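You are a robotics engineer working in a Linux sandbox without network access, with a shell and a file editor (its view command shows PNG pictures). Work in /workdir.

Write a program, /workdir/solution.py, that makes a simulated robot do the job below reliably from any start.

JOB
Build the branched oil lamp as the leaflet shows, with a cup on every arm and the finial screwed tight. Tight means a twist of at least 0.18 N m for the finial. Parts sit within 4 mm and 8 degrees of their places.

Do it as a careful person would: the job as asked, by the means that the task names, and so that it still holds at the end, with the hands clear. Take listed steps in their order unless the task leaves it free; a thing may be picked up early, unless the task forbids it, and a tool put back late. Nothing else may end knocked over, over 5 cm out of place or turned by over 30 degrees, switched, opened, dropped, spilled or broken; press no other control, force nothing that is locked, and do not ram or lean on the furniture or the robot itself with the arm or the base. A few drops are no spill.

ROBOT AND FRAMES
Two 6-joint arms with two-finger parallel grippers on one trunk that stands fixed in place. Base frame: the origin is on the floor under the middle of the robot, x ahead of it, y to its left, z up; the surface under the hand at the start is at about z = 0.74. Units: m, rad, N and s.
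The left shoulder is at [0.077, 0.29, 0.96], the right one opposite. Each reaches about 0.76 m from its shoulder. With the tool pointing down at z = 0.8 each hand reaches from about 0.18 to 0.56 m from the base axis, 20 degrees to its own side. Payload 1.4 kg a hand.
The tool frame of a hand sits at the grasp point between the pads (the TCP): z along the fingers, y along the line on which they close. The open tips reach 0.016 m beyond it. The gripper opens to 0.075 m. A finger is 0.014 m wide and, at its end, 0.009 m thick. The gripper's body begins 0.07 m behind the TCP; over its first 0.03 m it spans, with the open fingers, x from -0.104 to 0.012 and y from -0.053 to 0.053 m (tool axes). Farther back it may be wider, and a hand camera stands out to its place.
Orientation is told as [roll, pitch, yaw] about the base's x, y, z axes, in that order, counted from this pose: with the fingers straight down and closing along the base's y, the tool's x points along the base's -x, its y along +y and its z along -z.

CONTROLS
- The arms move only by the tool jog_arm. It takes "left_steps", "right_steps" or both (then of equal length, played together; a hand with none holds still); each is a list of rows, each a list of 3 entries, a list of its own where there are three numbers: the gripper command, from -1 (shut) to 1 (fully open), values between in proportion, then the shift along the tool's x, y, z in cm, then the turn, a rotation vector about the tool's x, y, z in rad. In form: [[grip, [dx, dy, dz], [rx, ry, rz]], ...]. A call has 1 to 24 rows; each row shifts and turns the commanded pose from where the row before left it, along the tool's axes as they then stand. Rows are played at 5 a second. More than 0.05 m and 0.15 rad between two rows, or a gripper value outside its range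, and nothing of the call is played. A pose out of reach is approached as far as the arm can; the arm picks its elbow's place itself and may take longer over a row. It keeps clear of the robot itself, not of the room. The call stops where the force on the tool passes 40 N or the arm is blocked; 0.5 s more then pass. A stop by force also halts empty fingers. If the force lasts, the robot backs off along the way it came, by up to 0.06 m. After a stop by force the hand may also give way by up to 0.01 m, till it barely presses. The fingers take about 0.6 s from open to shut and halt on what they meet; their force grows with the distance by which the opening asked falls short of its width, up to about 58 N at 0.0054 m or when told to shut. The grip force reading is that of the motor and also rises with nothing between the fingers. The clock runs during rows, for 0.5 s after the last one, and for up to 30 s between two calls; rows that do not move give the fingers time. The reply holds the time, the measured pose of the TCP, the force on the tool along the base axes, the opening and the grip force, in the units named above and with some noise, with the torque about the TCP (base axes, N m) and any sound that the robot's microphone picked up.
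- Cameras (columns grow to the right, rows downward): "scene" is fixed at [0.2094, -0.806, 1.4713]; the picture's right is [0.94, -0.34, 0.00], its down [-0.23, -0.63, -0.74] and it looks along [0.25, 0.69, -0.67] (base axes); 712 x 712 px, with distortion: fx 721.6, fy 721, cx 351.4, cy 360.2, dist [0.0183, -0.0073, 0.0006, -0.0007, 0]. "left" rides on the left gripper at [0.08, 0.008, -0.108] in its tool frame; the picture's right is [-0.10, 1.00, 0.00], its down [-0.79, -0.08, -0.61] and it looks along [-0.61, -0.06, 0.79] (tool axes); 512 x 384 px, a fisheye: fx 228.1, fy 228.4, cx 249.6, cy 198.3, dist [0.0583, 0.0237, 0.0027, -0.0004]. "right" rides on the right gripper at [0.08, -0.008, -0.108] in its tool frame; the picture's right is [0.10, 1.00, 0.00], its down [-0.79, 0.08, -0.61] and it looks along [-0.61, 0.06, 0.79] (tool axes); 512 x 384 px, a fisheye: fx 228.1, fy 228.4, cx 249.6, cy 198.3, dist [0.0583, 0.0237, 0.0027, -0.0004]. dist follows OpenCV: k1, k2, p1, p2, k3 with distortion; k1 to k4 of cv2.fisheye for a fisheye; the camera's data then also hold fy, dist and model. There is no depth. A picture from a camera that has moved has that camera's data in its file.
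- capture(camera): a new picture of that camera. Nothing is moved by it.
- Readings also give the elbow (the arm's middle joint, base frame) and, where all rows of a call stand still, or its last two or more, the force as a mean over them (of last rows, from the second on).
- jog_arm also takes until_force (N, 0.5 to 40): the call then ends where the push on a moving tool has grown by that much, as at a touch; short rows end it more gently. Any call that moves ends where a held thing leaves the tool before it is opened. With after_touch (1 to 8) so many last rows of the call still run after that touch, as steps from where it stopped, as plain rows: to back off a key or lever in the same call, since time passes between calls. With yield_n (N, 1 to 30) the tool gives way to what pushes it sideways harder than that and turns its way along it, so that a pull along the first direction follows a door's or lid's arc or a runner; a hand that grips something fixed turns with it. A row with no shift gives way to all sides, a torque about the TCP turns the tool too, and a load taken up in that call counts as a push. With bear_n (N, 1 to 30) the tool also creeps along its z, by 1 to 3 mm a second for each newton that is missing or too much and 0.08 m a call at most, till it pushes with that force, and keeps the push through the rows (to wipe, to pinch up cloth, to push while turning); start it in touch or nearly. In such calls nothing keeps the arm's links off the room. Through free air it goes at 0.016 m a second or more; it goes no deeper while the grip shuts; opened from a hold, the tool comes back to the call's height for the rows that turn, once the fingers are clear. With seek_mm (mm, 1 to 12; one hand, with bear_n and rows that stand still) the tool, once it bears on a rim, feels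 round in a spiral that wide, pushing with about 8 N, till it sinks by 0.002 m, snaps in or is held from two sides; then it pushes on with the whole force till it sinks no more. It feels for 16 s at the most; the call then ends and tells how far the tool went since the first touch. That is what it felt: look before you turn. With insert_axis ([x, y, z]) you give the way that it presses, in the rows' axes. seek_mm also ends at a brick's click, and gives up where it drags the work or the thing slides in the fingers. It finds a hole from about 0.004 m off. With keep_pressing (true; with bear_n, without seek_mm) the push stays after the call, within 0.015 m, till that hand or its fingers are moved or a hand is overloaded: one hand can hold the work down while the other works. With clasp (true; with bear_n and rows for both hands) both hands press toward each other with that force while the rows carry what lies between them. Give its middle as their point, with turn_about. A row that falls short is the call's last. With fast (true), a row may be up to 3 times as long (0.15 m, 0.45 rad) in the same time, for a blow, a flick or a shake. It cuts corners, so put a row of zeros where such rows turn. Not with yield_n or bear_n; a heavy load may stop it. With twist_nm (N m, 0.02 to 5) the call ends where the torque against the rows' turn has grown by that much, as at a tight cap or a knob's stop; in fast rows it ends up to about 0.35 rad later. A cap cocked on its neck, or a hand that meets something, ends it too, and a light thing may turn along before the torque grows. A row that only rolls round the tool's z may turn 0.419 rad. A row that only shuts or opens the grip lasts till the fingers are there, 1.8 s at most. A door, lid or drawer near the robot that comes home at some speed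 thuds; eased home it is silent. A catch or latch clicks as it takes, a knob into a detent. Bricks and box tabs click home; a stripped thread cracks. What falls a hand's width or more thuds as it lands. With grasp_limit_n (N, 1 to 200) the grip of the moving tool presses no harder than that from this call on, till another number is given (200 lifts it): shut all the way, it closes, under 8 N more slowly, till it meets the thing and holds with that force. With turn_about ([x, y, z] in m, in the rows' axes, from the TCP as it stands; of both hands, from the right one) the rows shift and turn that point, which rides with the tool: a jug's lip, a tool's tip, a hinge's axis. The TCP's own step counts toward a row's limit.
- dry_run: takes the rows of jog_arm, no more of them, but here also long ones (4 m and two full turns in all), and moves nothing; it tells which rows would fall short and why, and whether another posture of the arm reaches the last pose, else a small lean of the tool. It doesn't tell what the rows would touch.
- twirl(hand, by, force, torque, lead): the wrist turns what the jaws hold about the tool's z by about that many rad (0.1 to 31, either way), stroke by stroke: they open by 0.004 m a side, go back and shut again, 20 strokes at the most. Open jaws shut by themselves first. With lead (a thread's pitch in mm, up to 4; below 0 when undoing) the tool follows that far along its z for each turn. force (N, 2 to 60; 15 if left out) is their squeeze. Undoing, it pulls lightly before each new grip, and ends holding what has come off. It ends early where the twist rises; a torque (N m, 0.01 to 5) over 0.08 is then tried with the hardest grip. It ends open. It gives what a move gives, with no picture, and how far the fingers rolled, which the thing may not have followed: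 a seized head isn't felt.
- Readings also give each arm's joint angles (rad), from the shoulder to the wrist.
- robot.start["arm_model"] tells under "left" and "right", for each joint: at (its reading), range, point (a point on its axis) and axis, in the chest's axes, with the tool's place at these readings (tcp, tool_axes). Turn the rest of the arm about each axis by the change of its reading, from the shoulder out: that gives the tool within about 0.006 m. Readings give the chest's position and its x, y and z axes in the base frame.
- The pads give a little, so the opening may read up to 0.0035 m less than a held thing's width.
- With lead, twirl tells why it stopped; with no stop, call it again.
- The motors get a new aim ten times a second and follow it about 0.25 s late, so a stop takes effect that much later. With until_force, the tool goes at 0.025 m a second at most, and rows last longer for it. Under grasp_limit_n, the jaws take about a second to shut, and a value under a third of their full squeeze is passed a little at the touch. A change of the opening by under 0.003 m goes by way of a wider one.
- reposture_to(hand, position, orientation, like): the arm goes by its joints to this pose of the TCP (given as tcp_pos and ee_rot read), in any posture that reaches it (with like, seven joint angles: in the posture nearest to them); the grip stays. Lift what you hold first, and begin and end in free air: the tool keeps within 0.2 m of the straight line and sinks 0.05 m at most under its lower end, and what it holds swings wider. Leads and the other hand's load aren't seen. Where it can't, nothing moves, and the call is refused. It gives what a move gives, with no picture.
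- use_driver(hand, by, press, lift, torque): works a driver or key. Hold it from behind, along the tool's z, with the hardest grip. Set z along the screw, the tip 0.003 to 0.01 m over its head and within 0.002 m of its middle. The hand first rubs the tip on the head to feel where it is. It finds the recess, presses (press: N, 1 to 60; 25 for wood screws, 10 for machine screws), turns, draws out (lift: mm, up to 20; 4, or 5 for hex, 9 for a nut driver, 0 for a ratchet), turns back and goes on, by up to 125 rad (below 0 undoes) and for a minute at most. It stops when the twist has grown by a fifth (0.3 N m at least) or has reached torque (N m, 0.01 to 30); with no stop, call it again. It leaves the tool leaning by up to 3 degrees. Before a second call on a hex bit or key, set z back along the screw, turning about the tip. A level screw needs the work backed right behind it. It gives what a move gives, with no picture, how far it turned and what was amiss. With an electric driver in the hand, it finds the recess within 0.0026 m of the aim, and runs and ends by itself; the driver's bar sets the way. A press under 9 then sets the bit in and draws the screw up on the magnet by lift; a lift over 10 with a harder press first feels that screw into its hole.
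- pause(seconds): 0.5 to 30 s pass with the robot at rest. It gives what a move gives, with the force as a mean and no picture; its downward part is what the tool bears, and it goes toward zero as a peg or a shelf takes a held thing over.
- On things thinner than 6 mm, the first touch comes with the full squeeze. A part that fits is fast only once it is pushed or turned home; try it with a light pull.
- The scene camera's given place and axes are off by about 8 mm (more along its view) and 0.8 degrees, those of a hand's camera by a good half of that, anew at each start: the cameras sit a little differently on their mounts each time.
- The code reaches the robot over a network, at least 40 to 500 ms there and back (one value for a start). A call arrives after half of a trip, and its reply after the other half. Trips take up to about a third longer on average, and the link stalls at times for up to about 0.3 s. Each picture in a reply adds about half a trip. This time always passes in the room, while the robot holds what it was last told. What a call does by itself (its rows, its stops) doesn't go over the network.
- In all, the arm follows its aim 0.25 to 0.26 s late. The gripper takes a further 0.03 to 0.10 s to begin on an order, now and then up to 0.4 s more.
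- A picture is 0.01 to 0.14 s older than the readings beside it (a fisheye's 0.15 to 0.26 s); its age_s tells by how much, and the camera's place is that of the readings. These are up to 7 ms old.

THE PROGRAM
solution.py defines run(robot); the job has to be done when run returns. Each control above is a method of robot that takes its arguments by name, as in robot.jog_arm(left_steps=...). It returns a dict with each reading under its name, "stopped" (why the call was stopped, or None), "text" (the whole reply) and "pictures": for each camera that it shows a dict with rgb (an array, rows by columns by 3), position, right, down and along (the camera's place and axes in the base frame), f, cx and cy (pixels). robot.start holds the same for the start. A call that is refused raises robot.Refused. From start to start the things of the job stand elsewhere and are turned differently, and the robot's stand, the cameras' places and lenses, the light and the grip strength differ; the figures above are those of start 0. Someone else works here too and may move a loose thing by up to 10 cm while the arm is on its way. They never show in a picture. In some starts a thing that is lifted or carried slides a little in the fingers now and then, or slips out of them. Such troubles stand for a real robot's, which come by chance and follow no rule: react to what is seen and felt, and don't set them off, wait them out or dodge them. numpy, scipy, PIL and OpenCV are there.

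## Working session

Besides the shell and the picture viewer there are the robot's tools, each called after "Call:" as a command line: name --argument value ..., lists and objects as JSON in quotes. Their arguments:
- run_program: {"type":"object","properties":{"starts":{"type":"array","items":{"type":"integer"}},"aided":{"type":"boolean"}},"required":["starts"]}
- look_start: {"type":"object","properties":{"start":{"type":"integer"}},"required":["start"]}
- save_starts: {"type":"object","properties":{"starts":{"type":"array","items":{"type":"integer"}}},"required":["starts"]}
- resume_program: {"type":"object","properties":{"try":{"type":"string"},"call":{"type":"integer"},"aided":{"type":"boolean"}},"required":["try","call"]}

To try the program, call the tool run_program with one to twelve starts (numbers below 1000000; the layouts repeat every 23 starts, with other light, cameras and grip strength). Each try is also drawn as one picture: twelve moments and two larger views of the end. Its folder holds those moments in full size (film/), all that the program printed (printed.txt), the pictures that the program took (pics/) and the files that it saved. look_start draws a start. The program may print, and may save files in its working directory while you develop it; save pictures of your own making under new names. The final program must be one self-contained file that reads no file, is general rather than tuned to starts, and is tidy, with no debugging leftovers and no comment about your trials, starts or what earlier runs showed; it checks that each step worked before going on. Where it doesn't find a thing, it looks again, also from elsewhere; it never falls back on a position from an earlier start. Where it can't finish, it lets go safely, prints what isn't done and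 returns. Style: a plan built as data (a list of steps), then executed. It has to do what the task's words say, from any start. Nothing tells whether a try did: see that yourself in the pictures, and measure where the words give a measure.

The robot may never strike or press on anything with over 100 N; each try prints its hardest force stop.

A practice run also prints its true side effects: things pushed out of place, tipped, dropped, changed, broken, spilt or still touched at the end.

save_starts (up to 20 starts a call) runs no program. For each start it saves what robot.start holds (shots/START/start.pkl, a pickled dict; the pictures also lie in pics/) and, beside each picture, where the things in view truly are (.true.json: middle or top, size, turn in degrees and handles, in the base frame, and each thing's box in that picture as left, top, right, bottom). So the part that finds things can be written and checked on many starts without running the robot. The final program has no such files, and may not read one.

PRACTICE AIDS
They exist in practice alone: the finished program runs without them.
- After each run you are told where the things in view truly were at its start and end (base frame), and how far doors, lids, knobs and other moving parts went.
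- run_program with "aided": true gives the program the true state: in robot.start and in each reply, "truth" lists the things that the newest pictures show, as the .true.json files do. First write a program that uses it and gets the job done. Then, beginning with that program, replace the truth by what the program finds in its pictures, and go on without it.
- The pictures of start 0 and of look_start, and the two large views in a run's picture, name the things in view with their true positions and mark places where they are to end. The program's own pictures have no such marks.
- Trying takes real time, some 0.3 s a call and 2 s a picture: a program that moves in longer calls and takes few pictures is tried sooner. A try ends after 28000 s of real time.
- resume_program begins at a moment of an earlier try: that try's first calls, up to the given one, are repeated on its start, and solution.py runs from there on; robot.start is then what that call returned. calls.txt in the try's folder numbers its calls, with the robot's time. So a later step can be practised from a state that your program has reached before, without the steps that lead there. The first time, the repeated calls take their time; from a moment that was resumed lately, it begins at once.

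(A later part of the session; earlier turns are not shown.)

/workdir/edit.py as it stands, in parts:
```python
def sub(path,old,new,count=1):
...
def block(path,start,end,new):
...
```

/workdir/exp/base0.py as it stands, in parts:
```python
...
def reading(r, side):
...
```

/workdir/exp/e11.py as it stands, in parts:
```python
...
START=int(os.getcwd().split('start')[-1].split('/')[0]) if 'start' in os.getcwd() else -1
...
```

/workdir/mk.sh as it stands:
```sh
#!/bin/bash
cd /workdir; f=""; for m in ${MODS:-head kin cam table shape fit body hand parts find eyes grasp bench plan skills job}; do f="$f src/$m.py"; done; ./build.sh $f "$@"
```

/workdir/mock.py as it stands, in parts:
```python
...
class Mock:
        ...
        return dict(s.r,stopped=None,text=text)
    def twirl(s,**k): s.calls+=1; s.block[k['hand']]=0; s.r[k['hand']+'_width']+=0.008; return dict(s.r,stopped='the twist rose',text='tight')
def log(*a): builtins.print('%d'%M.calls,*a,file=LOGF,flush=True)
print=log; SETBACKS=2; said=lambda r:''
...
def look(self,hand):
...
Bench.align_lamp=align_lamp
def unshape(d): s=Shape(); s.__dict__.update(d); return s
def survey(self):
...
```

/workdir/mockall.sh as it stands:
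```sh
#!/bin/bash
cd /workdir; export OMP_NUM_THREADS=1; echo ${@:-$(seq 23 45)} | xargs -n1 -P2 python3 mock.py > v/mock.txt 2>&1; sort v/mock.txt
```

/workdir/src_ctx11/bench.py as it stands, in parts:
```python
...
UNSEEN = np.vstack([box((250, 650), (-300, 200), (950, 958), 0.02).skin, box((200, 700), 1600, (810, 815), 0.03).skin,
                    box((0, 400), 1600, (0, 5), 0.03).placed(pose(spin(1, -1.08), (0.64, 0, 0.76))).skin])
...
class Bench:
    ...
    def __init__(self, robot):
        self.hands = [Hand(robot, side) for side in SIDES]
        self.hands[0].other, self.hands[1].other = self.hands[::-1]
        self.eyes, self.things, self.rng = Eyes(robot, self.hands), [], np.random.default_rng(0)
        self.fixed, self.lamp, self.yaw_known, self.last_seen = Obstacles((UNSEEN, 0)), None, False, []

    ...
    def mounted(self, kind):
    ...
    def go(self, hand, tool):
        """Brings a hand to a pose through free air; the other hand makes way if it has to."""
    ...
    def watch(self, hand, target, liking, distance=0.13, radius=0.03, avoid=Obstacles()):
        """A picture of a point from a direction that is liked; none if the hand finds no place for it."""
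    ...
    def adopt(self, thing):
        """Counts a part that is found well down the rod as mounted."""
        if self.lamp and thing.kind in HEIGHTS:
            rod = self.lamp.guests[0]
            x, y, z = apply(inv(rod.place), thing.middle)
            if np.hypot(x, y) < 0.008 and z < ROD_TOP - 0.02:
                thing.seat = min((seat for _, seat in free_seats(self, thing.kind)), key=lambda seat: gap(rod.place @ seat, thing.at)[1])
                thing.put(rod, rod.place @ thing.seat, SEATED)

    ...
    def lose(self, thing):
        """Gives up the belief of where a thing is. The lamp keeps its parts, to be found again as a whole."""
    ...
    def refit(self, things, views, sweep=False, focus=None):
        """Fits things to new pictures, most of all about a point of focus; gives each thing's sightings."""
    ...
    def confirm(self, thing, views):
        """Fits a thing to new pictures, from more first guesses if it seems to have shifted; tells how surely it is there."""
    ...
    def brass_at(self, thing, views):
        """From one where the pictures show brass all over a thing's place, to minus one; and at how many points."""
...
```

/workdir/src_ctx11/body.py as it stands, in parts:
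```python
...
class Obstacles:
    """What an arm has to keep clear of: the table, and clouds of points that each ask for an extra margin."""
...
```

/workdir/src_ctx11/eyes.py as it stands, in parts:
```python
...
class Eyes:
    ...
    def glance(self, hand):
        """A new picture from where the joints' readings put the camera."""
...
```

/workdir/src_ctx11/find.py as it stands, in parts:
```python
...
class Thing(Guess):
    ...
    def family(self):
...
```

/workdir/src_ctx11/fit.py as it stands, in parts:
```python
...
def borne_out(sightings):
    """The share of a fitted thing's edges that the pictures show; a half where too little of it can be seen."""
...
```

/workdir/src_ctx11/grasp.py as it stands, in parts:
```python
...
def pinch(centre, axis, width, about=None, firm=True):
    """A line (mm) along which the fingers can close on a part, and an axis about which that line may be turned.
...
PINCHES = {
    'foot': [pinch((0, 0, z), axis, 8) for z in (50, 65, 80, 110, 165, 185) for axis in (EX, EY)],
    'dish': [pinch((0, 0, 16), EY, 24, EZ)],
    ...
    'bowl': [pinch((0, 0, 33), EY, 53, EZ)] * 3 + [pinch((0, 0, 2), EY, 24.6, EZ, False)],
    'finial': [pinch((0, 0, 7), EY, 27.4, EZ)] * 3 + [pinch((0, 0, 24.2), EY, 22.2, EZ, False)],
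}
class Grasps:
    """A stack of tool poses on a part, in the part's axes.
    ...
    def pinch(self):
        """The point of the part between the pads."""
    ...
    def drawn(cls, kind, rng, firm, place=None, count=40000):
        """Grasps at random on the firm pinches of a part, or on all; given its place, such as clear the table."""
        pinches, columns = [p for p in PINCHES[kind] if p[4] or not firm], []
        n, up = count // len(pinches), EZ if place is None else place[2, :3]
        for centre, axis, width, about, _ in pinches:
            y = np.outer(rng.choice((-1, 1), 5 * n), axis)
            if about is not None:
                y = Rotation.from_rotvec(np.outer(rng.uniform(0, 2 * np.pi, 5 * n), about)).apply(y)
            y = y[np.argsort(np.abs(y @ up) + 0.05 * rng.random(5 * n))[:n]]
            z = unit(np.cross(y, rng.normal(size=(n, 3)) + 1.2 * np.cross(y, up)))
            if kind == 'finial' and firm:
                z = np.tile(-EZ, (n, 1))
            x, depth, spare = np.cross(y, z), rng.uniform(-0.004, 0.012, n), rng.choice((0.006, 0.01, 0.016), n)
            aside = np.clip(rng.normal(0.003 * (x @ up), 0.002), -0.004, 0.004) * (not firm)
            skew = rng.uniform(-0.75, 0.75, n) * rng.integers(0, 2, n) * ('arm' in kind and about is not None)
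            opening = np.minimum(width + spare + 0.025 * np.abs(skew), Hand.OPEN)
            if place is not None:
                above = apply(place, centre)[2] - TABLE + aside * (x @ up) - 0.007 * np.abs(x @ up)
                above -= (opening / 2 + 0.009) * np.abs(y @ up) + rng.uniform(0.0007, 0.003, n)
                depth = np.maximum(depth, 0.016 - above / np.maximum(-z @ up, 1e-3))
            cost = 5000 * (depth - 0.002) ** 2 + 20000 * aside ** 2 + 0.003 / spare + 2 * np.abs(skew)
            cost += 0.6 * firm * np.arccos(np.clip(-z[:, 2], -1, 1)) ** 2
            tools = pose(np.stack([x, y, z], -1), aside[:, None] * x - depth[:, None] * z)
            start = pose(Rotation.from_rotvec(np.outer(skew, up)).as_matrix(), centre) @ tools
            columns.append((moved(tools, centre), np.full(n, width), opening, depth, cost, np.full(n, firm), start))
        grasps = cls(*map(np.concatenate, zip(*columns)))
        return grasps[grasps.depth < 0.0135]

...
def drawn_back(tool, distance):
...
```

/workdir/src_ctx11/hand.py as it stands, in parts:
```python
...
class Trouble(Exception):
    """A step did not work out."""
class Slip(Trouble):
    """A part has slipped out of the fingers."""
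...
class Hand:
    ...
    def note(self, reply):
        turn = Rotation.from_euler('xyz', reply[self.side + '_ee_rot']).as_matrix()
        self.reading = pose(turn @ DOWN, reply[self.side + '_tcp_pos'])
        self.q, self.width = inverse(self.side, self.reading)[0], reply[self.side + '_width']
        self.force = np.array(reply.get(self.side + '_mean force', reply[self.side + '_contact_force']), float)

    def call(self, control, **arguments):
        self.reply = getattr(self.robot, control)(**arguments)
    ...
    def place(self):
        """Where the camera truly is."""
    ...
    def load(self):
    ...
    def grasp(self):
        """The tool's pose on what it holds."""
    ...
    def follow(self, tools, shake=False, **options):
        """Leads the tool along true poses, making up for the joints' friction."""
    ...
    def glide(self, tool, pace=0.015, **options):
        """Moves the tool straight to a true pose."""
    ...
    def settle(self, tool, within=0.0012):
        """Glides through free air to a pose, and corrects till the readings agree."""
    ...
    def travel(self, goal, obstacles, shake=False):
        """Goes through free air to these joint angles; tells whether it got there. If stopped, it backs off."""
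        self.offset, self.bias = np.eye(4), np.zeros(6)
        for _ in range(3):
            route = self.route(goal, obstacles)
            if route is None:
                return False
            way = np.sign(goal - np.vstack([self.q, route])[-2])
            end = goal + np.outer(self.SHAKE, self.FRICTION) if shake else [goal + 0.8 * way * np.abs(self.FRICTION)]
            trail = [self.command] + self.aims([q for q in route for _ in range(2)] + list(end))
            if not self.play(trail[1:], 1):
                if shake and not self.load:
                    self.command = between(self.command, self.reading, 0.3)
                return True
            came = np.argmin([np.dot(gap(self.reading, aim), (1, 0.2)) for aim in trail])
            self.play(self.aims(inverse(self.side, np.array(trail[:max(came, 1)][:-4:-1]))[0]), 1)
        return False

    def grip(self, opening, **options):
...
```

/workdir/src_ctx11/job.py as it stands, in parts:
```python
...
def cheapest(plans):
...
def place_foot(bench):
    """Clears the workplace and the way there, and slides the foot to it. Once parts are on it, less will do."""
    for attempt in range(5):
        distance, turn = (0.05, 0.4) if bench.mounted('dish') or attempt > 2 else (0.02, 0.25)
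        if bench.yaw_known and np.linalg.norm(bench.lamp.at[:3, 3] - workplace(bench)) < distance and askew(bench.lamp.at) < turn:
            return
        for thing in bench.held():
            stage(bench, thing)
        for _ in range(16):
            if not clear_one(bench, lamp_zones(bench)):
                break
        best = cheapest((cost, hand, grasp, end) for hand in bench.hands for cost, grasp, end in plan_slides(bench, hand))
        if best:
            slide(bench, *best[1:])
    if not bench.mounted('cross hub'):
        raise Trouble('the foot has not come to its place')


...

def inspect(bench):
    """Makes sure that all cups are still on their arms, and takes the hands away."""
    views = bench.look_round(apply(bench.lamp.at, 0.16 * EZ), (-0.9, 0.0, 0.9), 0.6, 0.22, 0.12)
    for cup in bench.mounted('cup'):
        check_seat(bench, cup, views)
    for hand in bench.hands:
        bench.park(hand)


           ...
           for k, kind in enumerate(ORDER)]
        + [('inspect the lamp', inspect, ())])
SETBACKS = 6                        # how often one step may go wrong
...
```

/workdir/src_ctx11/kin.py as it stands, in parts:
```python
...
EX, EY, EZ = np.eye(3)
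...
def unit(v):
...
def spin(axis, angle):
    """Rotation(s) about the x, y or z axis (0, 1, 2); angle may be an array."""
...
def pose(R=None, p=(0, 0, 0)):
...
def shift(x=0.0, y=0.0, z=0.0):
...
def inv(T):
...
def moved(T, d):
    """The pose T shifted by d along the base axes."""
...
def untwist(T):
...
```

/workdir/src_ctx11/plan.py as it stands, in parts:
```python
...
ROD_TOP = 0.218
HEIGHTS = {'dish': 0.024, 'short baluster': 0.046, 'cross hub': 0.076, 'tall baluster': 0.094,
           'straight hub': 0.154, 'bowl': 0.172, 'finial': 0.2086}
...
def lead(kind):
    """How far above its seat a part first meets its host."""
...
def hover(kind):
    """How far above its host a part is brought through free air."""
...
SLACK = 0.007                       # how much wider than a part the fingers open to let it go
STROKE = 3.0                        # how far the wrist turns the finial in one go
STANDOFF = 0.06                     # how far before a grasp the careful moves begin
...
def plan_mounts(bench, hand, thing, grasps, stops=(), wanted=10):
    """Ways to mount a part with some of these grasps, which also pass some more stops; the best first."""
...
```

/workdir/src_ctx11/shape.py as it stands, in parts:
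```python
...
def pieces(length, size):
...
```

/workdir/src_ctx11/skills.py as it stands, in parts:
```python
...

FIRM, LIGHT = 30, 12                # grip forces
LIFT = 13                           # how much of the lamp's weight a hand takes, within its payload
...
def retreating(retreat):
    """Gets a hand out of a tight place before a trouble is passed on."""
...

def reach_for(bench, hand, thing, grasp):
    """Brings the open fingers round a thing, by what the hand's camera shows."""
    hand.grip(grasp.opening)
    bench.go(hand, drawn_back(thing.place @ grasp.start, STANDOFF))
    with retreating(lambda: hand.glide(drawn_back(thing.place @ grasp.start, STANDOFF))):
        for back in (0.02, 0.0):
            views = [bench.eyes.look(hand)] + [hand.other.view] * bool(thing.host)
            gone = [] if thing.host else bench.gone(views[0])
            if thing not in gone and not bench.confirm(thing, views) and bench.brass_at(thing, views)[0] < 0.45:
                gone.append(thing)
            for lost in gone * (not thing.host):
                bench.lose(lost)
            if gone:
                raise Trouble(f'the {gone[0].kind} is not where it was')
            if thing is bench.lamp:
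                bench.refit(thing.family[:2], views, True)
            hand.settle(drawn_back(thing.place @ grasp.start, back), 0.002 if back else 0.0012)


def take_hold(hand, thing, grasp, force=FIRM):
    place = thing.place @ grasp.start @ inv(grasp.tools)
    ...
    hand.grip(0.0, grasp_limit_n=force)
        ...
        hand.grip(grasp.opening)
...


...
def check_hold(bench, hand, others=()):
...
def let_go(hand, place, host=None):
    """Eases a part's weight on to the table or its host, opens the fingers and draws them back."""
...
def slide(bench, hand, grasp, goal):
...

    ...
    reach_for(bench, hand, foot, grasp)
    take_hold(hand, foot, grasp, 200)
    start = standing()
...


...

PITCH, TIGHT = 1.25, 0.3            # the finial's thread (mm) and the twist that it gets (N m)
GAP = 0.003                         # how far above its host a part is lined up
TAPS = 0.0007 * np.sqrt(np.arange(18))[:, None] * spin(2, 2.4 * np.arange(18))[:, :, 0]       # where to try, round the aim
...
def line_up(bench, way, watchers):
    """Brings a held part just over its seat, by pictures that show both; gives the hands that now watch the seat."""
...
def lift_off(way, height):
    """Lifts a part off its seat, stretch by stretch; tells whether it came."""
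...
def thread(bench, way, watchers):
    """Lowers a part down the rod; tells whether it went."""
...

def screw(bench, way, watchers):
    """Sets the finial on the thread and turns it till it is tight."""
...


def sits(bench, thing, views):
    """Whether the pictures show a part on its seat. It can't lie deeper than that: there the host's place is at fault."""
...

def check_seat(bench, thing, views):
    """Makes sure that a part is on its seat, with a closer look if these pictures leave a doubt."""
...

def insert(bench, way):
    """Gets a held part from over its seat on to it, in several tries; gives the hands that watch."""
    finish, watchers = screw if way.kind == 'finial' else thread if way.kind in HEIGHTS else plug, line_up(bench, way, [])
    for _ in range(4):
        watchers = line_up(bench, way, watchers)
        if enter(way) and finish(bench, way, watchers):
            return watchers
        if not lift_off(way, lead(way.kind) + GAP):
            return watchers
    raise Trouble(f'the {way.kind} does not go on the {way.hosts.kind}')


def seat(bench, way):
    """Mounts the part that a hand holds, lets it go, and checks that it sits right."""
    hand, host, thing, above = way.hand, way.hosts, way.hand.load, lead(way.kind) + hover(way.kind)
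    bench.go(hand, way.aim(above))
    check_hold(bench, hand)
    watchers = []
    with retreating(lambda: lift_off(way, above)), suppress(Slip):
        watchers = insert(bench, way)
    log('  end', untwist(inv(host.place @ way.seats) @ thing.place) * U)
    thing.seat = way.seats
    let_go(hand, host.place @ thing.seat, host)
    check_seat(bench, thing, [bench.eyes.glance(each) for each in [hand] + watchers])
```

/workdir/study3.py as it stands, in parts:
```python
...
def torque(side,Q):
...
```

```bash
cd /workdir; cat > e1.py <<'EOF'
from edit import *
S='src/skills.py'
sub(S,"PITCH, TIGHT = 1.25, 0.3            # the finial's thread (mm) and the twist that it gets (N m)\n","")
sub(S,"FIRM, LIGHT = 30, 12                # grip forces","LIGHT, FIRM, HARDEST = 12, 30, 200  # grip forces")
sub(S,"take_hold(hand, foot, grasp, 200)","take_hold(hand, foot, grasp, HARDEST)")
block(S,'def screw(bench, way, watchers):','def sits(','''class Strokes:
    """The strokes by which a hand turns the finial down its thread."""
    PITCH, TRAVEL = 0.00125 / (2 * np.pi), 0.0065       # how far it sinks for each rad, and in all
    SNUG, TIGHT = 0.15, 0.32                            # twists, as they are read: the joints' friction is in them

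    def __init__(self, hand):
        self.hand, self.home, self.axis, self.turned = hand, hand.tool, hand.load.place[:3, 3], 0.0

    def aim(self, angle, lift=0.0):
        """The tool's pose at some angle into a stroke."""
        sunk = min(self.PITCH * (self.turned + angle), self.TRAVEL)
        return moved(shift(*self.axis) @ pose(spin(2, -angle)) @ shift(*-self.axis) @ self.home, (lift - sunk) * EZ)

    @property
    def angle(self):
        return -untwist(self.hand.tool @ inv(self.home))[5]

    @property
    def twist(self):
        return min(self.hand.torque[2], -self.hand.torque @ self.hand.reading[:3, 2])

    def turn(self):
        """Makes a stroke; tells whether the finial has come to bear. A free stroke shows where the thread's axis lies."""
        hand, start = self.hand, self.hand.tool
        with suppress(Slip):
            stop = hand.follow([self.aim(angle) for angle in np.linspace(self.angle, STROKE, 21)[1:]], twist_nm=self.SNUG)
            log('  stroke %.1f %.2f' % (self.turned, self.angle), stop, 'off', (hand.tool - self.aim(self.angle))[:3, 3] * 1e3, 'F', hand.force, 'T', hand.torque, '%.2f w %.1f' % (self.twist, hand.width * 1e3))
            if not stop and self.twist < self.SNUG:
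                stroke = (hand.tool @ inv(start))[:2, :2]
                self.axis[:2] = np.linalg.solve(np.eye(2) - stroke, hand.tool[:2, 3] - stroke @ start[:2, 3])
                return False
        return True

    def holds(self):
        """Whether the thread holds the finial against a light pull."""
        tool = self.hand.tool
        self.hand.glide(moved(tool, 0.008 * EZ), 0.003)
        log('  pulled', (self.hand.tool - tool)[:3, 3] * 1e3)
        return (self.hand.tool - tool)[2, 3] < 0.003

    def regrip(self, force):
        """Goes back with open fingers, for the next stroke."""
        hand, angle = self.hand, self.angle
        with suppress(Slip):
            hand.glide(hand.tool, shake=True)
            hand.grip(0.042)
        hand.opening = 0.042
        hand.follow([self.aim(back, 0.004) for back in np.linspace(angle, 0, 2 + pieces(abs(angle), 0.12))])
        self.turned += angle
        hand.glide(self.aim(0), shake=True)
        hand.grip(0.0, grasp_limit_n=force)
        log('  regrip', force, 'off', (hand.tool - self.aim(0))[:3, 3] * 1e3, 'w %.1f' % (hand.width * 1e3))
        if hand.width < 0.012:
            raise Slip(hand.load)

    def tighten(self):
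        """Turns on by small steps while the finial bears; tells whether it has become tight."""
        with suppress(Slip):
            for angle in np.arange(0.015, 0.6, 0.015):
                self.hand.follow([self.aim(angle)])
                log('  tighten %.3f %.3f' % (angle, self.angle), 'off', (self.hand.tool - self.aim(self.angle))[:3, 3] * 1e3, 'F', self.hand.force, 'T', self.hand.torque, '%.2f w %.1f' % (self.twist, self.hand.width * 1e3))
                if self.twist > self.TIGHT or angle > 0.15 and self.twist < self.SNUG:
                    break
        return self.twist > self.TIGHT


def screw(bench, way, watchers=()):
    """Starts the finial on its thread and turns it till it is tight; tells whether the thread took it."""
    hand = way.hand
    hand.contact = (hand.weight + 3) * EZ
    hand.glide(hand.tool, shake=True)
    strokes = Strokes(hand)
    snug, hand.contact = strokes.turn(), hand.weight * EZ
    hand.glide(hand.tool, shake=True)
    if not strokes.holds():
        hand.contact = np.zeros(3)
        return False
    for _ in range(30):
        strokes.regrip(HARDEST if snug else FIRM)
        bench.tight = snug and strokes.tighten()
        if bench.tight:
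            break
        snug = strokes.turn()
    return True


''')
block(S,'def insert(bench, way):',None,'''def insert(bench, way):
    """Gets a held part from over its seat on to it, in several tries; gives the hands that watch."""
    begin, finish = (find_thread, screw) if way.kind == 'finial' else (enter, thread if way.kind in HEIGHTS else plug)
    watchers = line_up(bench, way, [])
    for _ in range(4):
        watchers = line_up(bench, way, watchers)
        if begin(way) and finish(bench, way, watchers):
            return watchers
        if not lift_off(way, lead(way.kind) + GAP):
            return watchers
    raise Trouble(f'the {way.kind} does not go on the {way.hosts.kind}')


def release(bench, way, watchers=()):
    """Lets a mounted part go, and checks that it sits right."""
    thing = way.hand.load
    log('  end', untwist(inv(way.hosts.place @ way.seats) @ thing.place) * U)
    thing.seat = way.seats
    let_go(way.hand, way.hosts.place @ thing.seat, way.hosts)
    check_seat(bench, thing, [bench.eyes.glance(each) for each in (way.hand, *watchers)])


def seat(bench, way):
    """Mounts the part that a hand holds."""
    above, watchers = lead(way.kind) + hover(way.kind), []
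    bench.go(way.hand, way.aim(above))
    check_hold(bench, way.hand)
    with retreating(lambda: lift_off(way, above)), suppress(Slip):
        watchers = insert(bench, way)
    release(bench, way, watchers)
''')
block(S,'def reach_for(','def take_hold(','''def still_there(bench, thing, views):
    """Fits a thing that is about to be taken to new pictures; tells whether they show it. Of the lamp, the rod will do."""
    there = bench.confirm(thing, views) or bench.brass_at(thing, views)[0] > 0.45
    return thing is bench.lamp and borne_out(bench.refit(thing.family[:2], views, True)[thing.guests[0]]) > 0.45 or there


def reach_for(bench, hand, thing, grasp):
    """Brings the open fingers round a thing, by what the hand's camera shows."""
    passed = thing.host is hand.other
    hand.grip(grasp.opening)
    bench.go(hand, drawn_back(thing.place @ grasp.start, STANDOFF))
    with retreating(lambda: hand.glide(drawn_back(thing.place @ grasp.start, STANDOFF))):
        for back in (0.02, 0.0):
            views = [bench.eyes.look(hand)] + [hand.other.view] * passed
            gone = [] if passed else bench.gone(views[0])
            if thing not in gone and not still_there(bench, thing, views):
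                gone.append(thing)
            for lost in gone * (not passed):
                bench.lose(lost)
            if gone:
                raise Trouble(f'the {gone[0].kind} is not where it was')
            hand.settle(drawn_back(thing.place @ grasp.start, back), 0.002 if back else 0.0012)


''')
sub('src/hand.py',"""self.force = np.array(reply.get(self.side + '_mean force', reply[self.side + '_contact_force']), float)
""","""self.force = np.array(reply.get(self.side + '_mean force', reply[self.side + '_contact_force']), float)
        self.torque = np.array(reply[self.side + '_torque'], float)
""")
B='src/bench.py'
sub(B,"self.fixed, self.lamp, self.yaw_known, self.last_seen = Obstacles((UNSEEN, 0)), None, False, []","self.fixed, self.last_seen = Obstacles((UNSEEN, 0)), []\n        self.lamp, self.yaw_known, self.tight = None, False, False")
sub(B,'"""Counts a part that is found well down the rod as mounted."""','"""Counts a part that is found well down the rod as mounted, and so the finial on its top."""')
sub(B,"if np.hypot(x, y) < 0.008 and z < ROD_TOP - 0.02:","if np.hypot(x, y) < 0.008 and (z < ROD_TOP - 0.02 or thing.kind == 'finial'):\n                self.tight = False")
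J='src/job.py'
sub(J,'def inspect(bench):','''def tighten_finial(bench):
    """Takes hold of the finial once more, unless it is known to be tight."""
    finial = bench.mounted('finial')[0]
    if not bench.tight:
        grasps = Grasps.drawn('finial', bench.rng, True)
        best = cheapest(plan for hand in bench.hands for plan in plan_mounts(bench, hand, finial, grasps))
        if best:
            way = best[1]
            finial.at = pose(way.seats[:3, :3], finial.at[:3, 3])
            reach_for(bench, way.hand, finial, way.grasps)
            take_hold(way.hand, finial, way.grasps)
            if screw(bench, way):
                release(bench, way)
    if not bench.tight:
        raise Trouble('the finial is not tight')


def inspect(bench):''')
sub(J,"+ [('inspect the lamp', inspect, ())])","+ [('tighten the finial', tighten_finial, ()), ('inspect the lamp', inspect, ())])")
sub(J,"(0.05, 0.4) if bench.mounted('dish') or attempt > 2 else (0.02, 0.25)","(0.05, 0.28) if bench.mounted('dish') or attempt > 2 else (0.02, 0.2)")
G='src/grasp.py'
sub(G,"pinch((0, 0, z), axis, 8) for z","pinch((0, 0, z), axis, 9) for z")
sub(G,"'finial': [pinch((0, 0, 7), EY, 27.4, EZ)] * 3 + [pinch((0, 0, 24.2), EY, 22.2, EZ, False)],","'finial': [pinch((0, 0, 7), EY, 26.8, EZ)],")
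sub(G,"""            if kind == 'finial' and firm:
                z = np.tile(-EZ, (n, 1))
""","""            if kind == 'finial' and firm:           # from above, with a lean that keeps the wrist off its stops
                z = unit(np.cross(y, EZ) * rng.uniform(0.15, 0.35, (n, 1)) - EZ)
""")
sub('src/plan.py',"STROKE = 3.0 ","STROKE = 2.3 ")
sub('mock.py',"    def twirl(s,**k): s.calls+=1; s.block[k['hand']]=0; s.r[k['hand']+'_width']+=0.008; return dict(s.r,stopped='the twist rose',text='tight')\n","")
sub('mock.py',"def unshape(d)","""Strokes.twist=property(lambda s:0.35*(s.turned+s.angle>8)); Strokes.holds=lambda s:True
_regrip=Strokes.regrip
def regrip(s,f):
    try: _regrip(s,f)
    except Slip: pass
    M.block[s.hand.side]=0.0264
Strokes.regrip=regrip
def unshape(d)""")
EOF
python3 e1.py; cat dev.py; python3 - <<'EOF'
exec(open('/workdir/dev.py').read())
g=Grasps.drawn('finial',np.random.default_rng(0),True)
print(g.tools[0].round(2))
EOF
```

```text
import sys,pickle,json,time,os
sys.path.insert(0,'/workdir')
for f in os.environ.get('MODS','head kin cam table shape fit body hand parts find eyes grasp bench plan skills job').split():
    exec(compile(open(f'/workdir/src/{f}.py').read(),f'/workdir/src/{f}.py','exec'))
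from mont import mont
np.set_printoptions(precision=4,suppress=True,linewidth=170)
U=np.array([1000]*3+[57.3]*3)
exec(open('/workdir/lg.py').read())
[[-0.64 -0.76  0.11 -0.  ]
 [-0.75  0.65  0.13 -0.  ]
 [-0.17  0.   -0.99  0.02]
 [ 0.    0.    0.    1.  ]]
```

```bash
cd /workdir; python3 - <<'EOF'
from edit import *
sub('src/hand.py',"self.offset, self.bias = np.eye(4), np.zeros(6)\n        for _ in range(3):","self.offset, self.bias, self.contact = np.eye(4), np.zeros(6), np.zeros(3)\n        for _ in range(3):")
EOF
nproc; ./mockall.sh 24 28 29 38; tail -32 runs/mock/24.txt | cut -c1-200
```

```text
2
24 all calls 578 rows 6573 pics 294 cpu 74 {'pick': 24, 'tight': 26, 'put_down': 5, 'slide': 1, 'hand_over': 5}
28 all calls 606 rows 6811 pics 304 cpu 57 {'pick': 25, 'tight': 28, 'put_down': 6, 'slide': 1, 'hand_over': 6}
29 all calls 600 rows 6735 pics 300 cpu 64 {'pick': 24, 'put_down': 5, 'slide': 1, 'hand_over': 6, 'tight': 26}
38 all calls 599 rows 6816 pics 299 cpu 72 {'pick': 24, 'put_down': 5, 'slide': 1, 'hand_over': 6, 'tight': 26}
555    WARN glide room -5.4 right regrip regrip
557   regrip 30 off [-0.0204 -0.0156  0.0045] w 0.0
557    WARN glide room -7.0 right screw insert
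558   stroke 4.6 2.31 None off [-1.8008 -2.3922  1.0068] F [-0.8 -0.4  0. ] T [0.02 0.01 0.  ] 0.00 w 26.4
558    WARN glide room -5.7 right regrip regrip
560    WARN glide room -5.6 right regrip screw
561    WARN glide room -5.4 right regrip regrip
563   regrip 30 off [-0.0204 -0.0156  0.0045] w 0.0
563    WARN glide room -6.8 right screw insert
564   stroke 6.9 2.31 None off [-1.8074 -2.383   0.9856] F [-0.8 -0.4  0. ] T [0.02 0.01 0.  ] 0.35 w 26.4
564    WARN glide room -5.4 right regrip regrip
566    WARN glide room -5.7 right regrip screw
567    WARN glide room -5.4 right regrip regrip
569   regrip 200 off [-0.0204 -0.0156  0.0044] w 0.0
569    WARN glide room -6.0 right screw insert
570   tighten 0.015 0.019 off [ 1.2686  0.3192 -0.1489] F [-0.8 -0.4  0. ] T [0.02 0.01 0.  ] 0.35 w 26.4
570   end [-0.8751  1.1478 -5.7785 -0.0842 -0.246  -1.0477]
570    WARN glide room -5.2 right let_go release
572    WARN glide room -3.1 right let_go release
573   sits [-0. -0. -0. -0.  0. -0.]
573    seat right pivot -0.00 drop 0.000 cpu 1.0 
573 tighten the finial
573 inspect the lamp
575    VP right span 0.23 elev 34 az 153 cpu 0.1
576    VP right span 0.23 elev 33 az 216 cpu 0.1
577    VP right span 0.22 elev 31 az 246 cpu 0.1
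577   sits [ 0.  0. -0.  0.  0. -0.]
577   sits [-0. -0.  0. -0. -0. -0.]
577   sits [ 0. -0. -0.  0. -0. -0.]
577   sits [ 0. -0. -0.  0. -0. -0.]
577   sits [-0.  0.  0.  0.  0.  0.]
577   sits [ 0. -0. -0.  0. -0. -0.]
```

```bash
cd /workdir; cat > exp/fin2.py <<'EOF'
STACK_ONLY=range(1000)
_tighten=Strokes.tighten
def tighten(self):
    r=_tighten(self); hand=self.hand
    def st(tag,a): log('  ',tag,'%.3f %.3f'%(a,self.angle),'F',hand.force,'T',hand.torque,'%.2f w %.1f'%(self.twist,hand.width*1e3))
    if r and START%4==0 and not DONE:
        DONE.append(1); a0=self.angle
        for a in a0-np.arange(0,0.4,0.015): hand.follow([self.aim(a)]); st('undo',a)
        return False
    if r and START%4==1 and not DONE:
        DONE.append(1); a0=self.angle
        with suppress(Slip):
            for a in a0+np.arange(0.03,0.4,0.02): hand.follow([self.aim(a)]); st('more',a)
    return r
Strokes.tighten=tighten; DONE=[]
_regrip=Strokes.regrip
def regrip(self,force):
    if START%4==2 and self.turned>10 and not DONE: DONE.append(1); log('   FORCED END'); raise Slip(self.hand.load)
    _regrip(self,force)
Strokes.regrip=regrip
EOF
./mk.sh exp/dbg.py exp/fin2.py exp/e11.py; python3 -c "import ast;ast.parse(open('solution.py').read())"; export OMP_NUM_THREADS=1; (nice python3 mock.py 25 23 26 30 31 32 34 35 36 37 40 41 42 43 44 45 > v/mock2.txt 2>&1 &)
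```

```text
(no output)
```

Call:
run_program --starts '[24,25,26,27,28,29,30,38]' --aided true

```text
start 24: the program ran to its end; ended at 1736 s after 716 calls; force stops 0; side effects: none; picture: runs/025_start24/film.png
truly, at the start (base frame, m): lamp foot middle [0.44, -0.14, 0.849], turned -90.0 degrees; drip dish middle [0.627, -0.325, 0.751], turned -115.0 degrees; short baluster middle [0.643, -0.158, 0.755], turned 70.0 degrees; cross hub middle [0.3, -0.182, 0.749], turned 168.0 degrees; long lamp arm middle [0.321, 0.376, 0.747], turned -8.0 degrees; oil cup middle [0.315, -0.029, 0.754], turned 34.0 degrees; long lamp arm middle [0.445, 0.028, 0.747], turned 88.0 degrees; oil cup middle [0.368, 0.054, 0.754], turned -140.0 degrees; long lamp arm middle [0.626, 0.013, 0.748], turned 88.0 degrees; oil cup middle [0.489, -0.296, 0.754], turned -36.0 degrees; long lamp arm middle [0.413, 0.226, 0.769], turned 88.0 degrees; oil cup middle [0.574, -0.15, 0.754], turned -69.0 degrees; tall baluster middle [0.361, -0.415, 0.77], turned 123.0 degrees; straight hub middle [0.335, -0.362, 0.749], turned -179.0 degrees; short lamp arm middle [0.453, 0.206, 0.77], turned 88.0 degrees; oil cup middle [0.53, 0.009, 0.754], turned 58.0 degrees
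truly, at the end (base frame, m): lamp foot middle [0.372, -0.108, 0.849], turned -132.0 degrees; drip dish middle [0.373, -0.108, 0.775], turned -172.0 degrees; short baluster middle [0.373, -0.108, 0.801], turned 102.0 degrees; cross hub middle [0.372, -0.109, 0.825], turned -134.0 degrees; long lamp arm middle [0.321, 0.376, 0.747], turned -8.0 degrees; oil cup middle [0.448, -0.388, 0.754], turned -19.0 degrees; long lamp arm middle [0.46, 0.401, 0.747], turned -173.0 degrees; oil cup middle [0.368, 0.054, 0.754], turned -140.0 degrees; long lamp arm middle [0.626, 0.013, 0.748], turned 88.0 degrees; oil cup middle [0.489, -0.296, 0.754], turned -36.0 degrees; long lamp arm middle [0.413, 0.226, 0.769], turned 88.0 degrees; oil cup middle [0.574, -0.15, 0.754], turned -69.0 degrees; tall baluster middle [0.372, -0.108, 0.864], turned 109.0 degrees; straight hub middle [0.372, -0.108, 0.903], turned -46.0 degrees; short lamp arm middle [0.453, 0.206, 0.77], turned 88.0 degrees; oil cup middle [0.53, 0.009, 0.754], turned 58.0 degrees
151 mount dish 1 of 1: the rod is not where it was
256 mount short baluster 1 of 1: the short baluster slipped out of the fingers
716 undone [] 0

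start 25: the program ran to its end; ended at 1573 s after 656 calls; force stops 0; side effects: none; picture: runs/025_start25/film.png
truly, at the start (base frame, m): lamp foot middle [0.362, -0.101, 0.849], turned -87.0 degrees; drip dish middle [0.554, -0.332, 0.751], turned 58.0 degrees; short baluster middle [0.314, -0.243, 0.755], turned 55.0 degrees; cross hub middle [0.318, -0.412, 0.749], turned 168.0 degrees; long lamp arm middle [0.283, 0.074, 0.747], turned -122.0 degrees; oil cup middle [0.445, 0.053, 0.754], turned 115.0 degrees; long lamp arm middle [0.203, 0.229, 0.74], turned -9.0 degrees; oil cup middle [0.593, 0.335, 0.754], turned 13.0 degrees; long lamp arm middle [0.304, 0.419, 0.748], turned -3.0 degrees; oil cup middle [0.503, -0.182, 0.754], turned 4.0 degrees; long lamp arm middle [0.583, 0.21, 0.747], turned -170.0 degrees; oil cup middle [0.275, 0.142, 0.754], turned -179.0 degrees; tall baluster middle [0.586, -0.115, 0.77], turned 108.0 degrees; straight hub middle [0.285, -0.543, 0.749], turned 158.0 degrees; short lamp arm middle [0.601, 0.061, 0.747], turned -122.0 degrees; oil cup middle [0.439, 0.138, 0.754], turned -168.0 degrees
truly, at the end (base frame, m): lamp foot middle [0.358, -0.107, 0.849], turned -51.0 degrees; drip dish middle [0.359, -0.107, 0.775], turned -166.0 degrees; short baluster middle [0.359, -0.107, 0.801], turned 43.0 degrees; cross hub middle [0.358, -0.107, 0.825], turned 35.0 degrees; long lamp arm middle [0.283, 0.074, 0.747], turned -122.0 degrees; oil cup middle [0.445, 0.053, 0.754], turned 115.0 degrees; long lamp arm middle [0.203, 0.229, 0.74], turned -9.0 degrees; oil cup middle [0.593, 0.335, 0.754], turned 13.0 degrees; long lamp arm middle [0.304, 0.419, 0.748], turned -3.0 degrees; oil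 cup middle [0.503, -0.182, 0.754], turned 4.0 degrees; long lamp arm middle [0.583, 0.21, 0.747], turned -170.0 degrees; oil cup middle [0.275, 0.142, 0.754], turned -179.0 degrees; tall baluster middle [0.359, -0.107, 0.864], turned 130.0 degrees; straight hub middle [0.358, -0.107, 0.903], turned -59.0 degrees; short lamp arm middle [0.601, 0.061, 0.747], turned -122.0 degrees; oil cup middle [0.439, 0.138, 0.754], turned -168.0 degrees
147 place the foot: the short baluster is not where it was
656 undone [] 0

start 26: the program ran to its end; ended at 973 s after 428 calls; force stops 0; side effects: none; picture: runs/025_start26/film.png
truly, at the start (base frame, m): lamp foot middle [0.395, -0.114, 0.849], turned 152.0 degrees; drip dish middle [0.586, -0.287, 0.751], turned 76.0 degrees; short baluster middle [0.583, -0.167, 0.755], turned 65.0 degrees; cross hub middle [0.485, -0.563, 0.749], turned 38.0 degrees; long lamp arm middle [0.349, 0.231, 0.747], turned 101.0 degrees; oil cup middle [0.536, -0.017, 0.754], turned -11.0 degrees; long lamp arm middle [0.418, 0.295, 0.769], turned 96.0 degrees; oil cup middle [0.383, 0.072, 0.754], turned 163.0 degrees; long lamp arm middle [0.628, 0.147, 0.747], turned 64.0 degrees; oil cup middle [0.655, -0.086, 0.754], turned 14.0 degrees; long lamp arm middle [0.659, 0.008, 0.748], turned 55.0 degrees; oil cup middle [0.473, 0.062, 0.754], turned -150.0 degrees; tall baluster middle [0.347, -0.424, 0.77], turned -124.0 degrees; straight hub middle [0.617, -0.458, 0.749], turned 96.0 degrees; short lamp arm middle [0.353, 0.414, 0.747], turned -115.0 degrees; oil cup middle [0.654, 0.329, 0.754], turned 111.0 degrees
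truly, at the end (base frame, m): lamp foot middle [0.36, -0.096, 0.849], turned 138.0 degrees; drip dish middle [0.36, -0.095, 0.775], turned 174.0 degrees; short baluster middle [0.36, -0.096, 0.801], turned 142.0 degrees; cross hub middle [0.36, -0.096, 0.825], turned -42.0 degrees; long lamp arm middle [0.349, 0.231, 0.747], turned 101.0 degrees; oil cup middle [0.536, -0.017, 0.754], turned -11.0 degrees; long lamp arm middle [0.418, 0.295, 0.769], turned 96.0 degrees; oil cup middle [0.383, 0.072, 0.754], turned 163.0 degrees; long lamp arm middle [0.628, 0.147, 0.747], turned 64.0 degrees; oil cup middle [0.655, -0.086, 0.754], turned 14.0 degrees; long lamp arm middle [0.659, 0.008, 0.748], turned 55.0 degrees; oil cup middle [0.473, 0.062, 0.754], turned -150.0 degrees; tall baluster middle [0.36, -0.096, 0.864], turned -36.0 degrees; straight hub middle [0.36, -0.096, 0.903], turned 137.0 degrees; short lamp arm middle [0.353, 0.414, 0.747], turned -115.0 degrees; oil cup middle [0.654, 0.329, 0.754], turned 111.0 degrees
425 tighten the finial: the finial is not tight
425 tighten the finial: the finial is not tight
425 tighten the finial: the finial is not tight
428 undone ['tighten the finial'] 2

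start 27: the program ran to its end; ended at 1505 s after 585 calls; force stops 0; side effects: none; picture: runs/025_start27/film.png
truly, at the start (base frame, m): lamp foot middle [0.527, 0.03, 0.849], turned -106.0 degrees; drip dish middle [0.703, -0.151, 0.751], turned 105.0 degrees; short baluster middle [0.362, -0.207, 0.755], turned 133.0 degrees; cross hub middle [0.734, -0.363, 0.749], turned -1.0 degrees; long lamp arm middle [0.374, 0.408, 0.769], turned 91.0 degrees; oil cup middle [0.543, 0.159, 0.754], turned 173.0 degrees; long lamp arm middle [0.414, 0.409, 0.769], turned 91.0 degrees; oil cup middle [0.63, 0.196, 0.754], turned -112.0 degrees; long lamp arm middle [0.454, 0.409, 0.769], turned 91.0 degrees; oil cup middle [0.337, 0.143, 0.754], turned 97.0 degrees; long lamp arm middle [0.592, 0.285, 0.747], turned 10.0 degrees; oil cup middle [0.487, 0.239, 0.754], turned -6.0 degrees; tall baluster middle [0.457, -0.15, 0.77], turned -58.0 degrees; straight hub middle [0.373, -0.063, 0.749], turned 19.0 degrees; short lamp arm middle [0.412, 0.24, 0.747], turned 6.0 degrees; oil cup middle [0.364, 0.055, 0.754], turned -108.0 degrees
truly, at the end (base frame, m): lamp foot middle [0.363, -0.106, 0.849], turned -140.0 degrees; drip dish middle [0.363, -0.106, 0.775], turned 112.0 degrees; short baluster middle [0.362, -0.106, 0.801], turned -120.0 degrees; cross hub middle [0.362, -0.107, 0.825], turned 37.0 degrees; long lamp arm middle [0.374, 0.408, 0.769], turned 91.0 degrees; oil cup middle [0.543, 0.159, 0.754], turned 173.0 degrees; long lamp arm middle [0.414, 0.409, 0.769], turned 91.0 degrees; oil cup middle [0.63, 0.196, 0.754], turned -112.0 degrees; long lamp arm middle [0.454, 0.409, 0.769], turned 91.0 degrees; oil cup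 middle [0.337, 0.143, 0.754], turned 97.0 degrees; long lamp arm middle [0.592, 0.285, 0.747], turned 10.0 degrees; oil cup middle [0.487, 0.239, 0.754], turned -6.0 degrees; tall baluster middle [0.363, -0.106, 0.864], turned -19.0 degrees; straight hub middle [0.363, -0.106, 0.903], turned -54.0 degrees; short lamp arm middle [0.412, 0.24, 0.747], turned 6.0 degrees; oil cup middle [0.364, 0.055, 0.754], turned -108.0 degrees
585 undone [] 0

start 28: the program ran to its end; ended at 1485 s after 636 calls; force stops 0; side effects: none; picture: runs/025_start28/film.png
truly, at the start (base frame, m): lamp foot middle [0.543, -0.008, 0.849], turned -147.0 degrees; drip dish middle [0.591, -0.283, 0.751], turned 33.0 degrees; short baluster middle [0.403, -0.077, 0.755], turned -14.0 degrees; cross hub middle [0.534, -0.436, 0.749], turned -172.0 degrees; long lamp arm middle [0.341, 0.304, 0.747], turned 117.0 degrees; oil cup middle [0.379, -0.162, 0.754], turned 14.0 degrees; long lamp arm middle [0.354, 0.239, 0.747], turned -17.0 degrees; oil cup middle [0.315, -0.021, 0.754], turned 89.0 degrees; long lamp arm middle [0.403, 0.456, 0.748], turned 54.0 degrees; oil cup middle [0.51, 0.16, 0.754], turned -98.0 degrees; long lamp arm middle [0.656, 0.19, 0.747], turned 55.0 degrees; oil cup middle [0.675, 0.318, 0.754], turned 154.0 degrees; tall baluster middle [0.661, -0.453, 0.77], turned -77.0 degrees; straight hub middle [0.412, -0.385, 0.749], turned 98.0 degrees; short lamp arm middle [0.608, 0.137, 0.747], turned 164.0 degrees; oil cup middle [0.62, -0.153, 0.754], turned -18.0 degrees
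truly, at the end (base frame, m): lamp foot middle [0.362, -0.115, 0.849], turned -137.0 degrees; drip dish middle [0.362, -0.114, 0.775], turned 87.0 degrees; short baluster middle [0.362, -0.114, 0.801], turned 6.0 degrees; cross hub middle [0.362, -0.115, 0.825], turned -139.0 degrees; long lamp arm middle [0.341, 0.304, 0.747], turned 117.0 degrees; oil cup middle [0.35, -0.558, 0.754], turned -55.0 degrees; long lamp arm middle [0.354, 0.239, 0.747], turned -17.0 degrees; oil cup middle [0.416, 0.148, 0.754], turned 119.0 degrees; long lamp arm middle [0.403, 0.456, 0.748], turned 54.0 degrees; oil cup middle [0.51, 0.16, 0.754], turned -98.0 degrees; long lamp arm middle [0.656, 0.19, 0.747], turned 55.0 degrees; oil cup middle [0.675, 0.318, 0.754], turned 154.0 degrees; tall baluster middle [0.362, -0.115, 0.864], turned -26.0 degrees; straight hub middle [0.362, -0.115, 0.903], turned 126.0 degrees; short lamp arm middle [0.608, 0.137, 0.747], turned 164.0 degrees; oil cup middle [0.62, -0.153, 0.754], turned -18.0 degrees
636 undone [] 0

start 29: the program ran to its end; ended at 1573 s after 645 calls; force stops 0; side effects: none; picture: runs/025_start29/film.png
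truly, at the start (base frame, m): lamp foot middle [0.438, -0.133, 0.849], turned -66.0 degrees; drip dish middle [0.69, -0.317, 0.751], turned -65.0 degrees; short baluster middle [0.448, -0.581, 0.755], turned -71.0 degrees; cross hub middle [0.463, -0.405, 0.749], turned 4.0 degrees; long lamp arm middle [0.633, 0.363, 0.747], turned -36.0 degrees; oil cup middle [0.484, 0.011, 0.754], turned 30.0 degrees; long lamp arm middle [0.386, 0.43, 0.747], turned -42.0 degrees; oil cup middle [0.363, 0.118, 0.754], turned 34.0 degrees; long lamp arm middle [0.621, -0.078, 0.748], turned 30.0 degrees; oil cup middle [0.592, 0.12, 0.754], turned 69.0 degrees; long lamp arm middle [0.349, 0.218, 0.747], turned 123.0 degrees; oil cup middle [0.333, 0.01, 0.754], turned 176.0 degrees; tall baluster middle [0.354, -0.344, 0.77], turned 79.0 degrees; straight hub middle [0.344, -0.41, 0.749], turned 138.0 degrees; short lamp arm middle [0.513, 0.098, 0.747], turned 178.0 degrees; oil cup middle [0.401, 0.017, 0.754], turned 30.0 degrees
truly, at the end (base frame, m): lamp foot middle [0.362, -0.11, 0.849], turned -43.0 degrees; drip dish middle [0.362, -0.11, 0.775], turned -12.0 degrees; short baluster middle [0.362, -0.11, 0.801], turned -1.0 degrees; cross hub middle [0.362, -0.11, 0.825], turned 44.0 degrees; long lamp arm middle [0.633, 0.363, 0.747], turned -36.0 degrees; oil cup middle [0.484, 0.011, 0.754], turned 30.0 degrees; long lamp arm middle [0.386, 0.43, 0.747], turned -42.0 degrees; oil cup middle [0.363, 0.118, 0.754], turned 34.0 degrees; long lamp arm middle [0.621, -0.078, 0.748], turned 30.0 degrees; oil cup middle [0.592, 0.12, 0.754], turned 69.0 degrees; long lamp arm middle [0.349, 0.218, 0.747], turned 123.0 degrees; oil cup middle [0.405, -0.495, 0.754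], turned 105.0 degrees; tall baluster middle [0.362, -0.11, 0.864], turned 107.0 degrees; straight hub middle [0.362, -0.11, 0.903], turned 130.0 degrees; short lamp arm middle [0.513, 0.098, 0.747], turned 178.0 degrees; oil cup middle [0.444, 0.169, 0.754], turned 43.0 degrees
260 mount cross hub 1 of 1: the cross hub does not sit in the fingers as it should
261 find the parts: the cross hub slipped out of the fingers
325 mount tall baluster 1 of 1: the tall baluster slipped out of the fingers
645 undone [] 0

start 30: the program ran to its end; ended at 1313 s after 533 calls; force stops 0; side effects: none; picture: runs/025_start30/film.png
truly, at the start (base frame, m): lamp foot middle [0.324, -0.118, 0.849], turned -80.0 degrees; drip dish middle [0.614, -0.269, 0.751], turned 72.0 degrees; short baluster middle [0.283, -0.429, 0.755], turned 166.0 degrees; cross hub middle [0.657, -0.503, 0.749], turned 69.0 degrees; long lamp arm middle [0.308, 0.106, 0.747], turned 130.0 degrees; oil cup middle [0.401, 0.035, 0.754], turned 58.0 degrees; long lamp arm middle [0.466, 0.117, 0.747], turned -158.0 degrees; oil cup middle [0.606, -0.066, 0.754], turned -84.0 degrees; long lamp arm middle [0.43, 0.363, 0.753], turned -6.0 degrees; oil cup middle [0.269, 0.296, 0.754], turned 76.0 degrees; long lamp arm middle [0.588, 0.262, 0.748], turned 98.0 degrees; oil cup middle [0.496, -0.18, 0.754], turned 19.0 degrees; tall baluster middle [0.484, -0.275, 0.77], turned 5.0 degrees; straight hub middle [0.325, -0.31, 0.749], turned -134.0 degrees; short lamp arm middle [0.64, 0.142, 0.747], turned 176.0 degrees; oil cup middle [0.605, -0.148, 0.754], turned 18.0 degrees
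truly, at the end (base frame, m): lamp foot middle [0.35, -0.114, 0.849], turned -41.0 degrees; drip dish middle [0.351, -0.113, 0.775], turned 103.0 degrees; short baluster middle [0.351, -0.113, 0.801], turned -78.0 degrees; cross hub middle [0.35, -0.113, 0.825], turned 138.0 degrees; long lamp arm middle [0.308, 0.106, 0.747], turned 130.0 degrees; oil cup middle [0.401, 0.035, 0.754], turned 58.0 degrees; long lamp arm middle [0.466, 0.117, 0.747], turned -158.0 degrees; long lamp arm middle [0.43, 0.363, 0.753], turned -6.0 degrees; oil cup middle [0.269, 0.296, 0.754], turned 76.0 degrees; long lamp arm middle [0.588, 0.262, 0.748], turned 98.0 degrees; oil cup middle [0.496, -0.18, 0.754], turned 19.0 degrees; tall baluster middle [0.35, -0.113, 0.864], turned 22.0 degrees; straight hub middle [0.35, -0.113, 0.903], turned -43.0 degrees; oil cup middle [0.605, -0.148, 0.754], turned 18.0 degrees; oil cup middle [0.501, -0.003, 0.754], turned -26.0 degrees; crown bowl middle [0.35, -0.113, 0.93], turned -14.0 degrees
426 tighten the finial: the finial is not tight
426 tighten the finial: the finial is not tight
533 undone [] 0

start 38: the program ran to its end; ended at 1628 s after 689 calls; force stops 0; side effects: none; picture: runs/025_start38/film.png
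truly, at the start (base frame, m): lamp foot middle [0.578, 0.023, 0.849], turned 86.0 degrees; drip dish middle [0.669, -0.243, 0.751], turned 74.0 degrees; short baluster middle [0.429, -0.407, 0.755], turned 38.0 degrees; cross hub middle [0.329, -0.163, 0.749], turned 45.0 degrees; long lamp arm middle [0.323, 0.494, 0.748], turned -147.0 degrees; oil cup middle [0.344, -0.078, 0.754], turned -121.0 degrees; long lamp arm middle [0.319, 0.057, 0.747], turned -76.0 degrees; oil cup middle [0.619, 0.277, 0.754], turned -93.0 degrees; long lamp arm middle [0.315, 0.212, 0.747], turned -20.0 degrees; oil cup middle [0.414, 0.183, 0.754], turned -84.0 degrees; long lamp arm middle [0.501, 0.187, 0.747], turned -76.0 degrees; oil cup middle [0.312, 0.239, 0.754], turned 174.0 degrees; tall baluster middle [0.56, -0.174, 0.77], turned 57.0 degrees; straight hub middle [0.477, -0.265, 0.749], turned 48.0 degrees; short lamp arm middle [0.379, 0.488, 0.747], turned 26.0 degrees; oil cup middle [0.433, 0.029, 0.754], turned 92.0 degrees
truly, at the end (base frame, m): lamp foot middle [0.366, -0.108, 0.849], turned 140.0 degrees; drip dish middle [0.365, -0.108, 0.775], turned 103.0 degrees; short baluster middle [0.366, -0.107, 0.801], turned 56.0 degrees; cross hub middle [0.366, -0.107, 0.825], turned -130.0 degrees; long lamp arm middle [0.323, 0.494, 0.748], turned -147.0 degrees; oil cup middle [0.378, -0.311, 0.754], turned -164.0 degrees; long lamp arm middle [0.319, 0.057, 0.747], turned -76.0 degrees; oil cup middle [0.619, 0.277, 0.754], turned -93.0 degrees; long lamp arm middle [0.315, 0.212, 0.747], turned -20.0 degrees; oil cup middle [0.414, 0.183, 0.754], turned -84.0 degrees; long lamp arm middle [0.501, 0.187, 0.747], turned -76.0 degrees; oil cup middle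 [0.312, 0.239, 0.754], turned 174.0 degrees; tall baluster middle [0.365, -0.107, 0.864], turned 38.0 degrees; straight hub middle [0.365, -0.107, 0.903], turned 140.0 degrees; short lamp arm middle [0.379, 0.488, 0.747], turned 26.0 degrees; oil cup middle [0.402, 0.091, 0.754], turned 95.0 degrees
561 mount finial 1 of 1: the finial does not go on the rod
687 tighten the finial: the finial is not tight
687 tighten the finial: the finial is not tight
687 tighten the finial: the finial is not tight
689 undone ['tighten the finial'] 2
```

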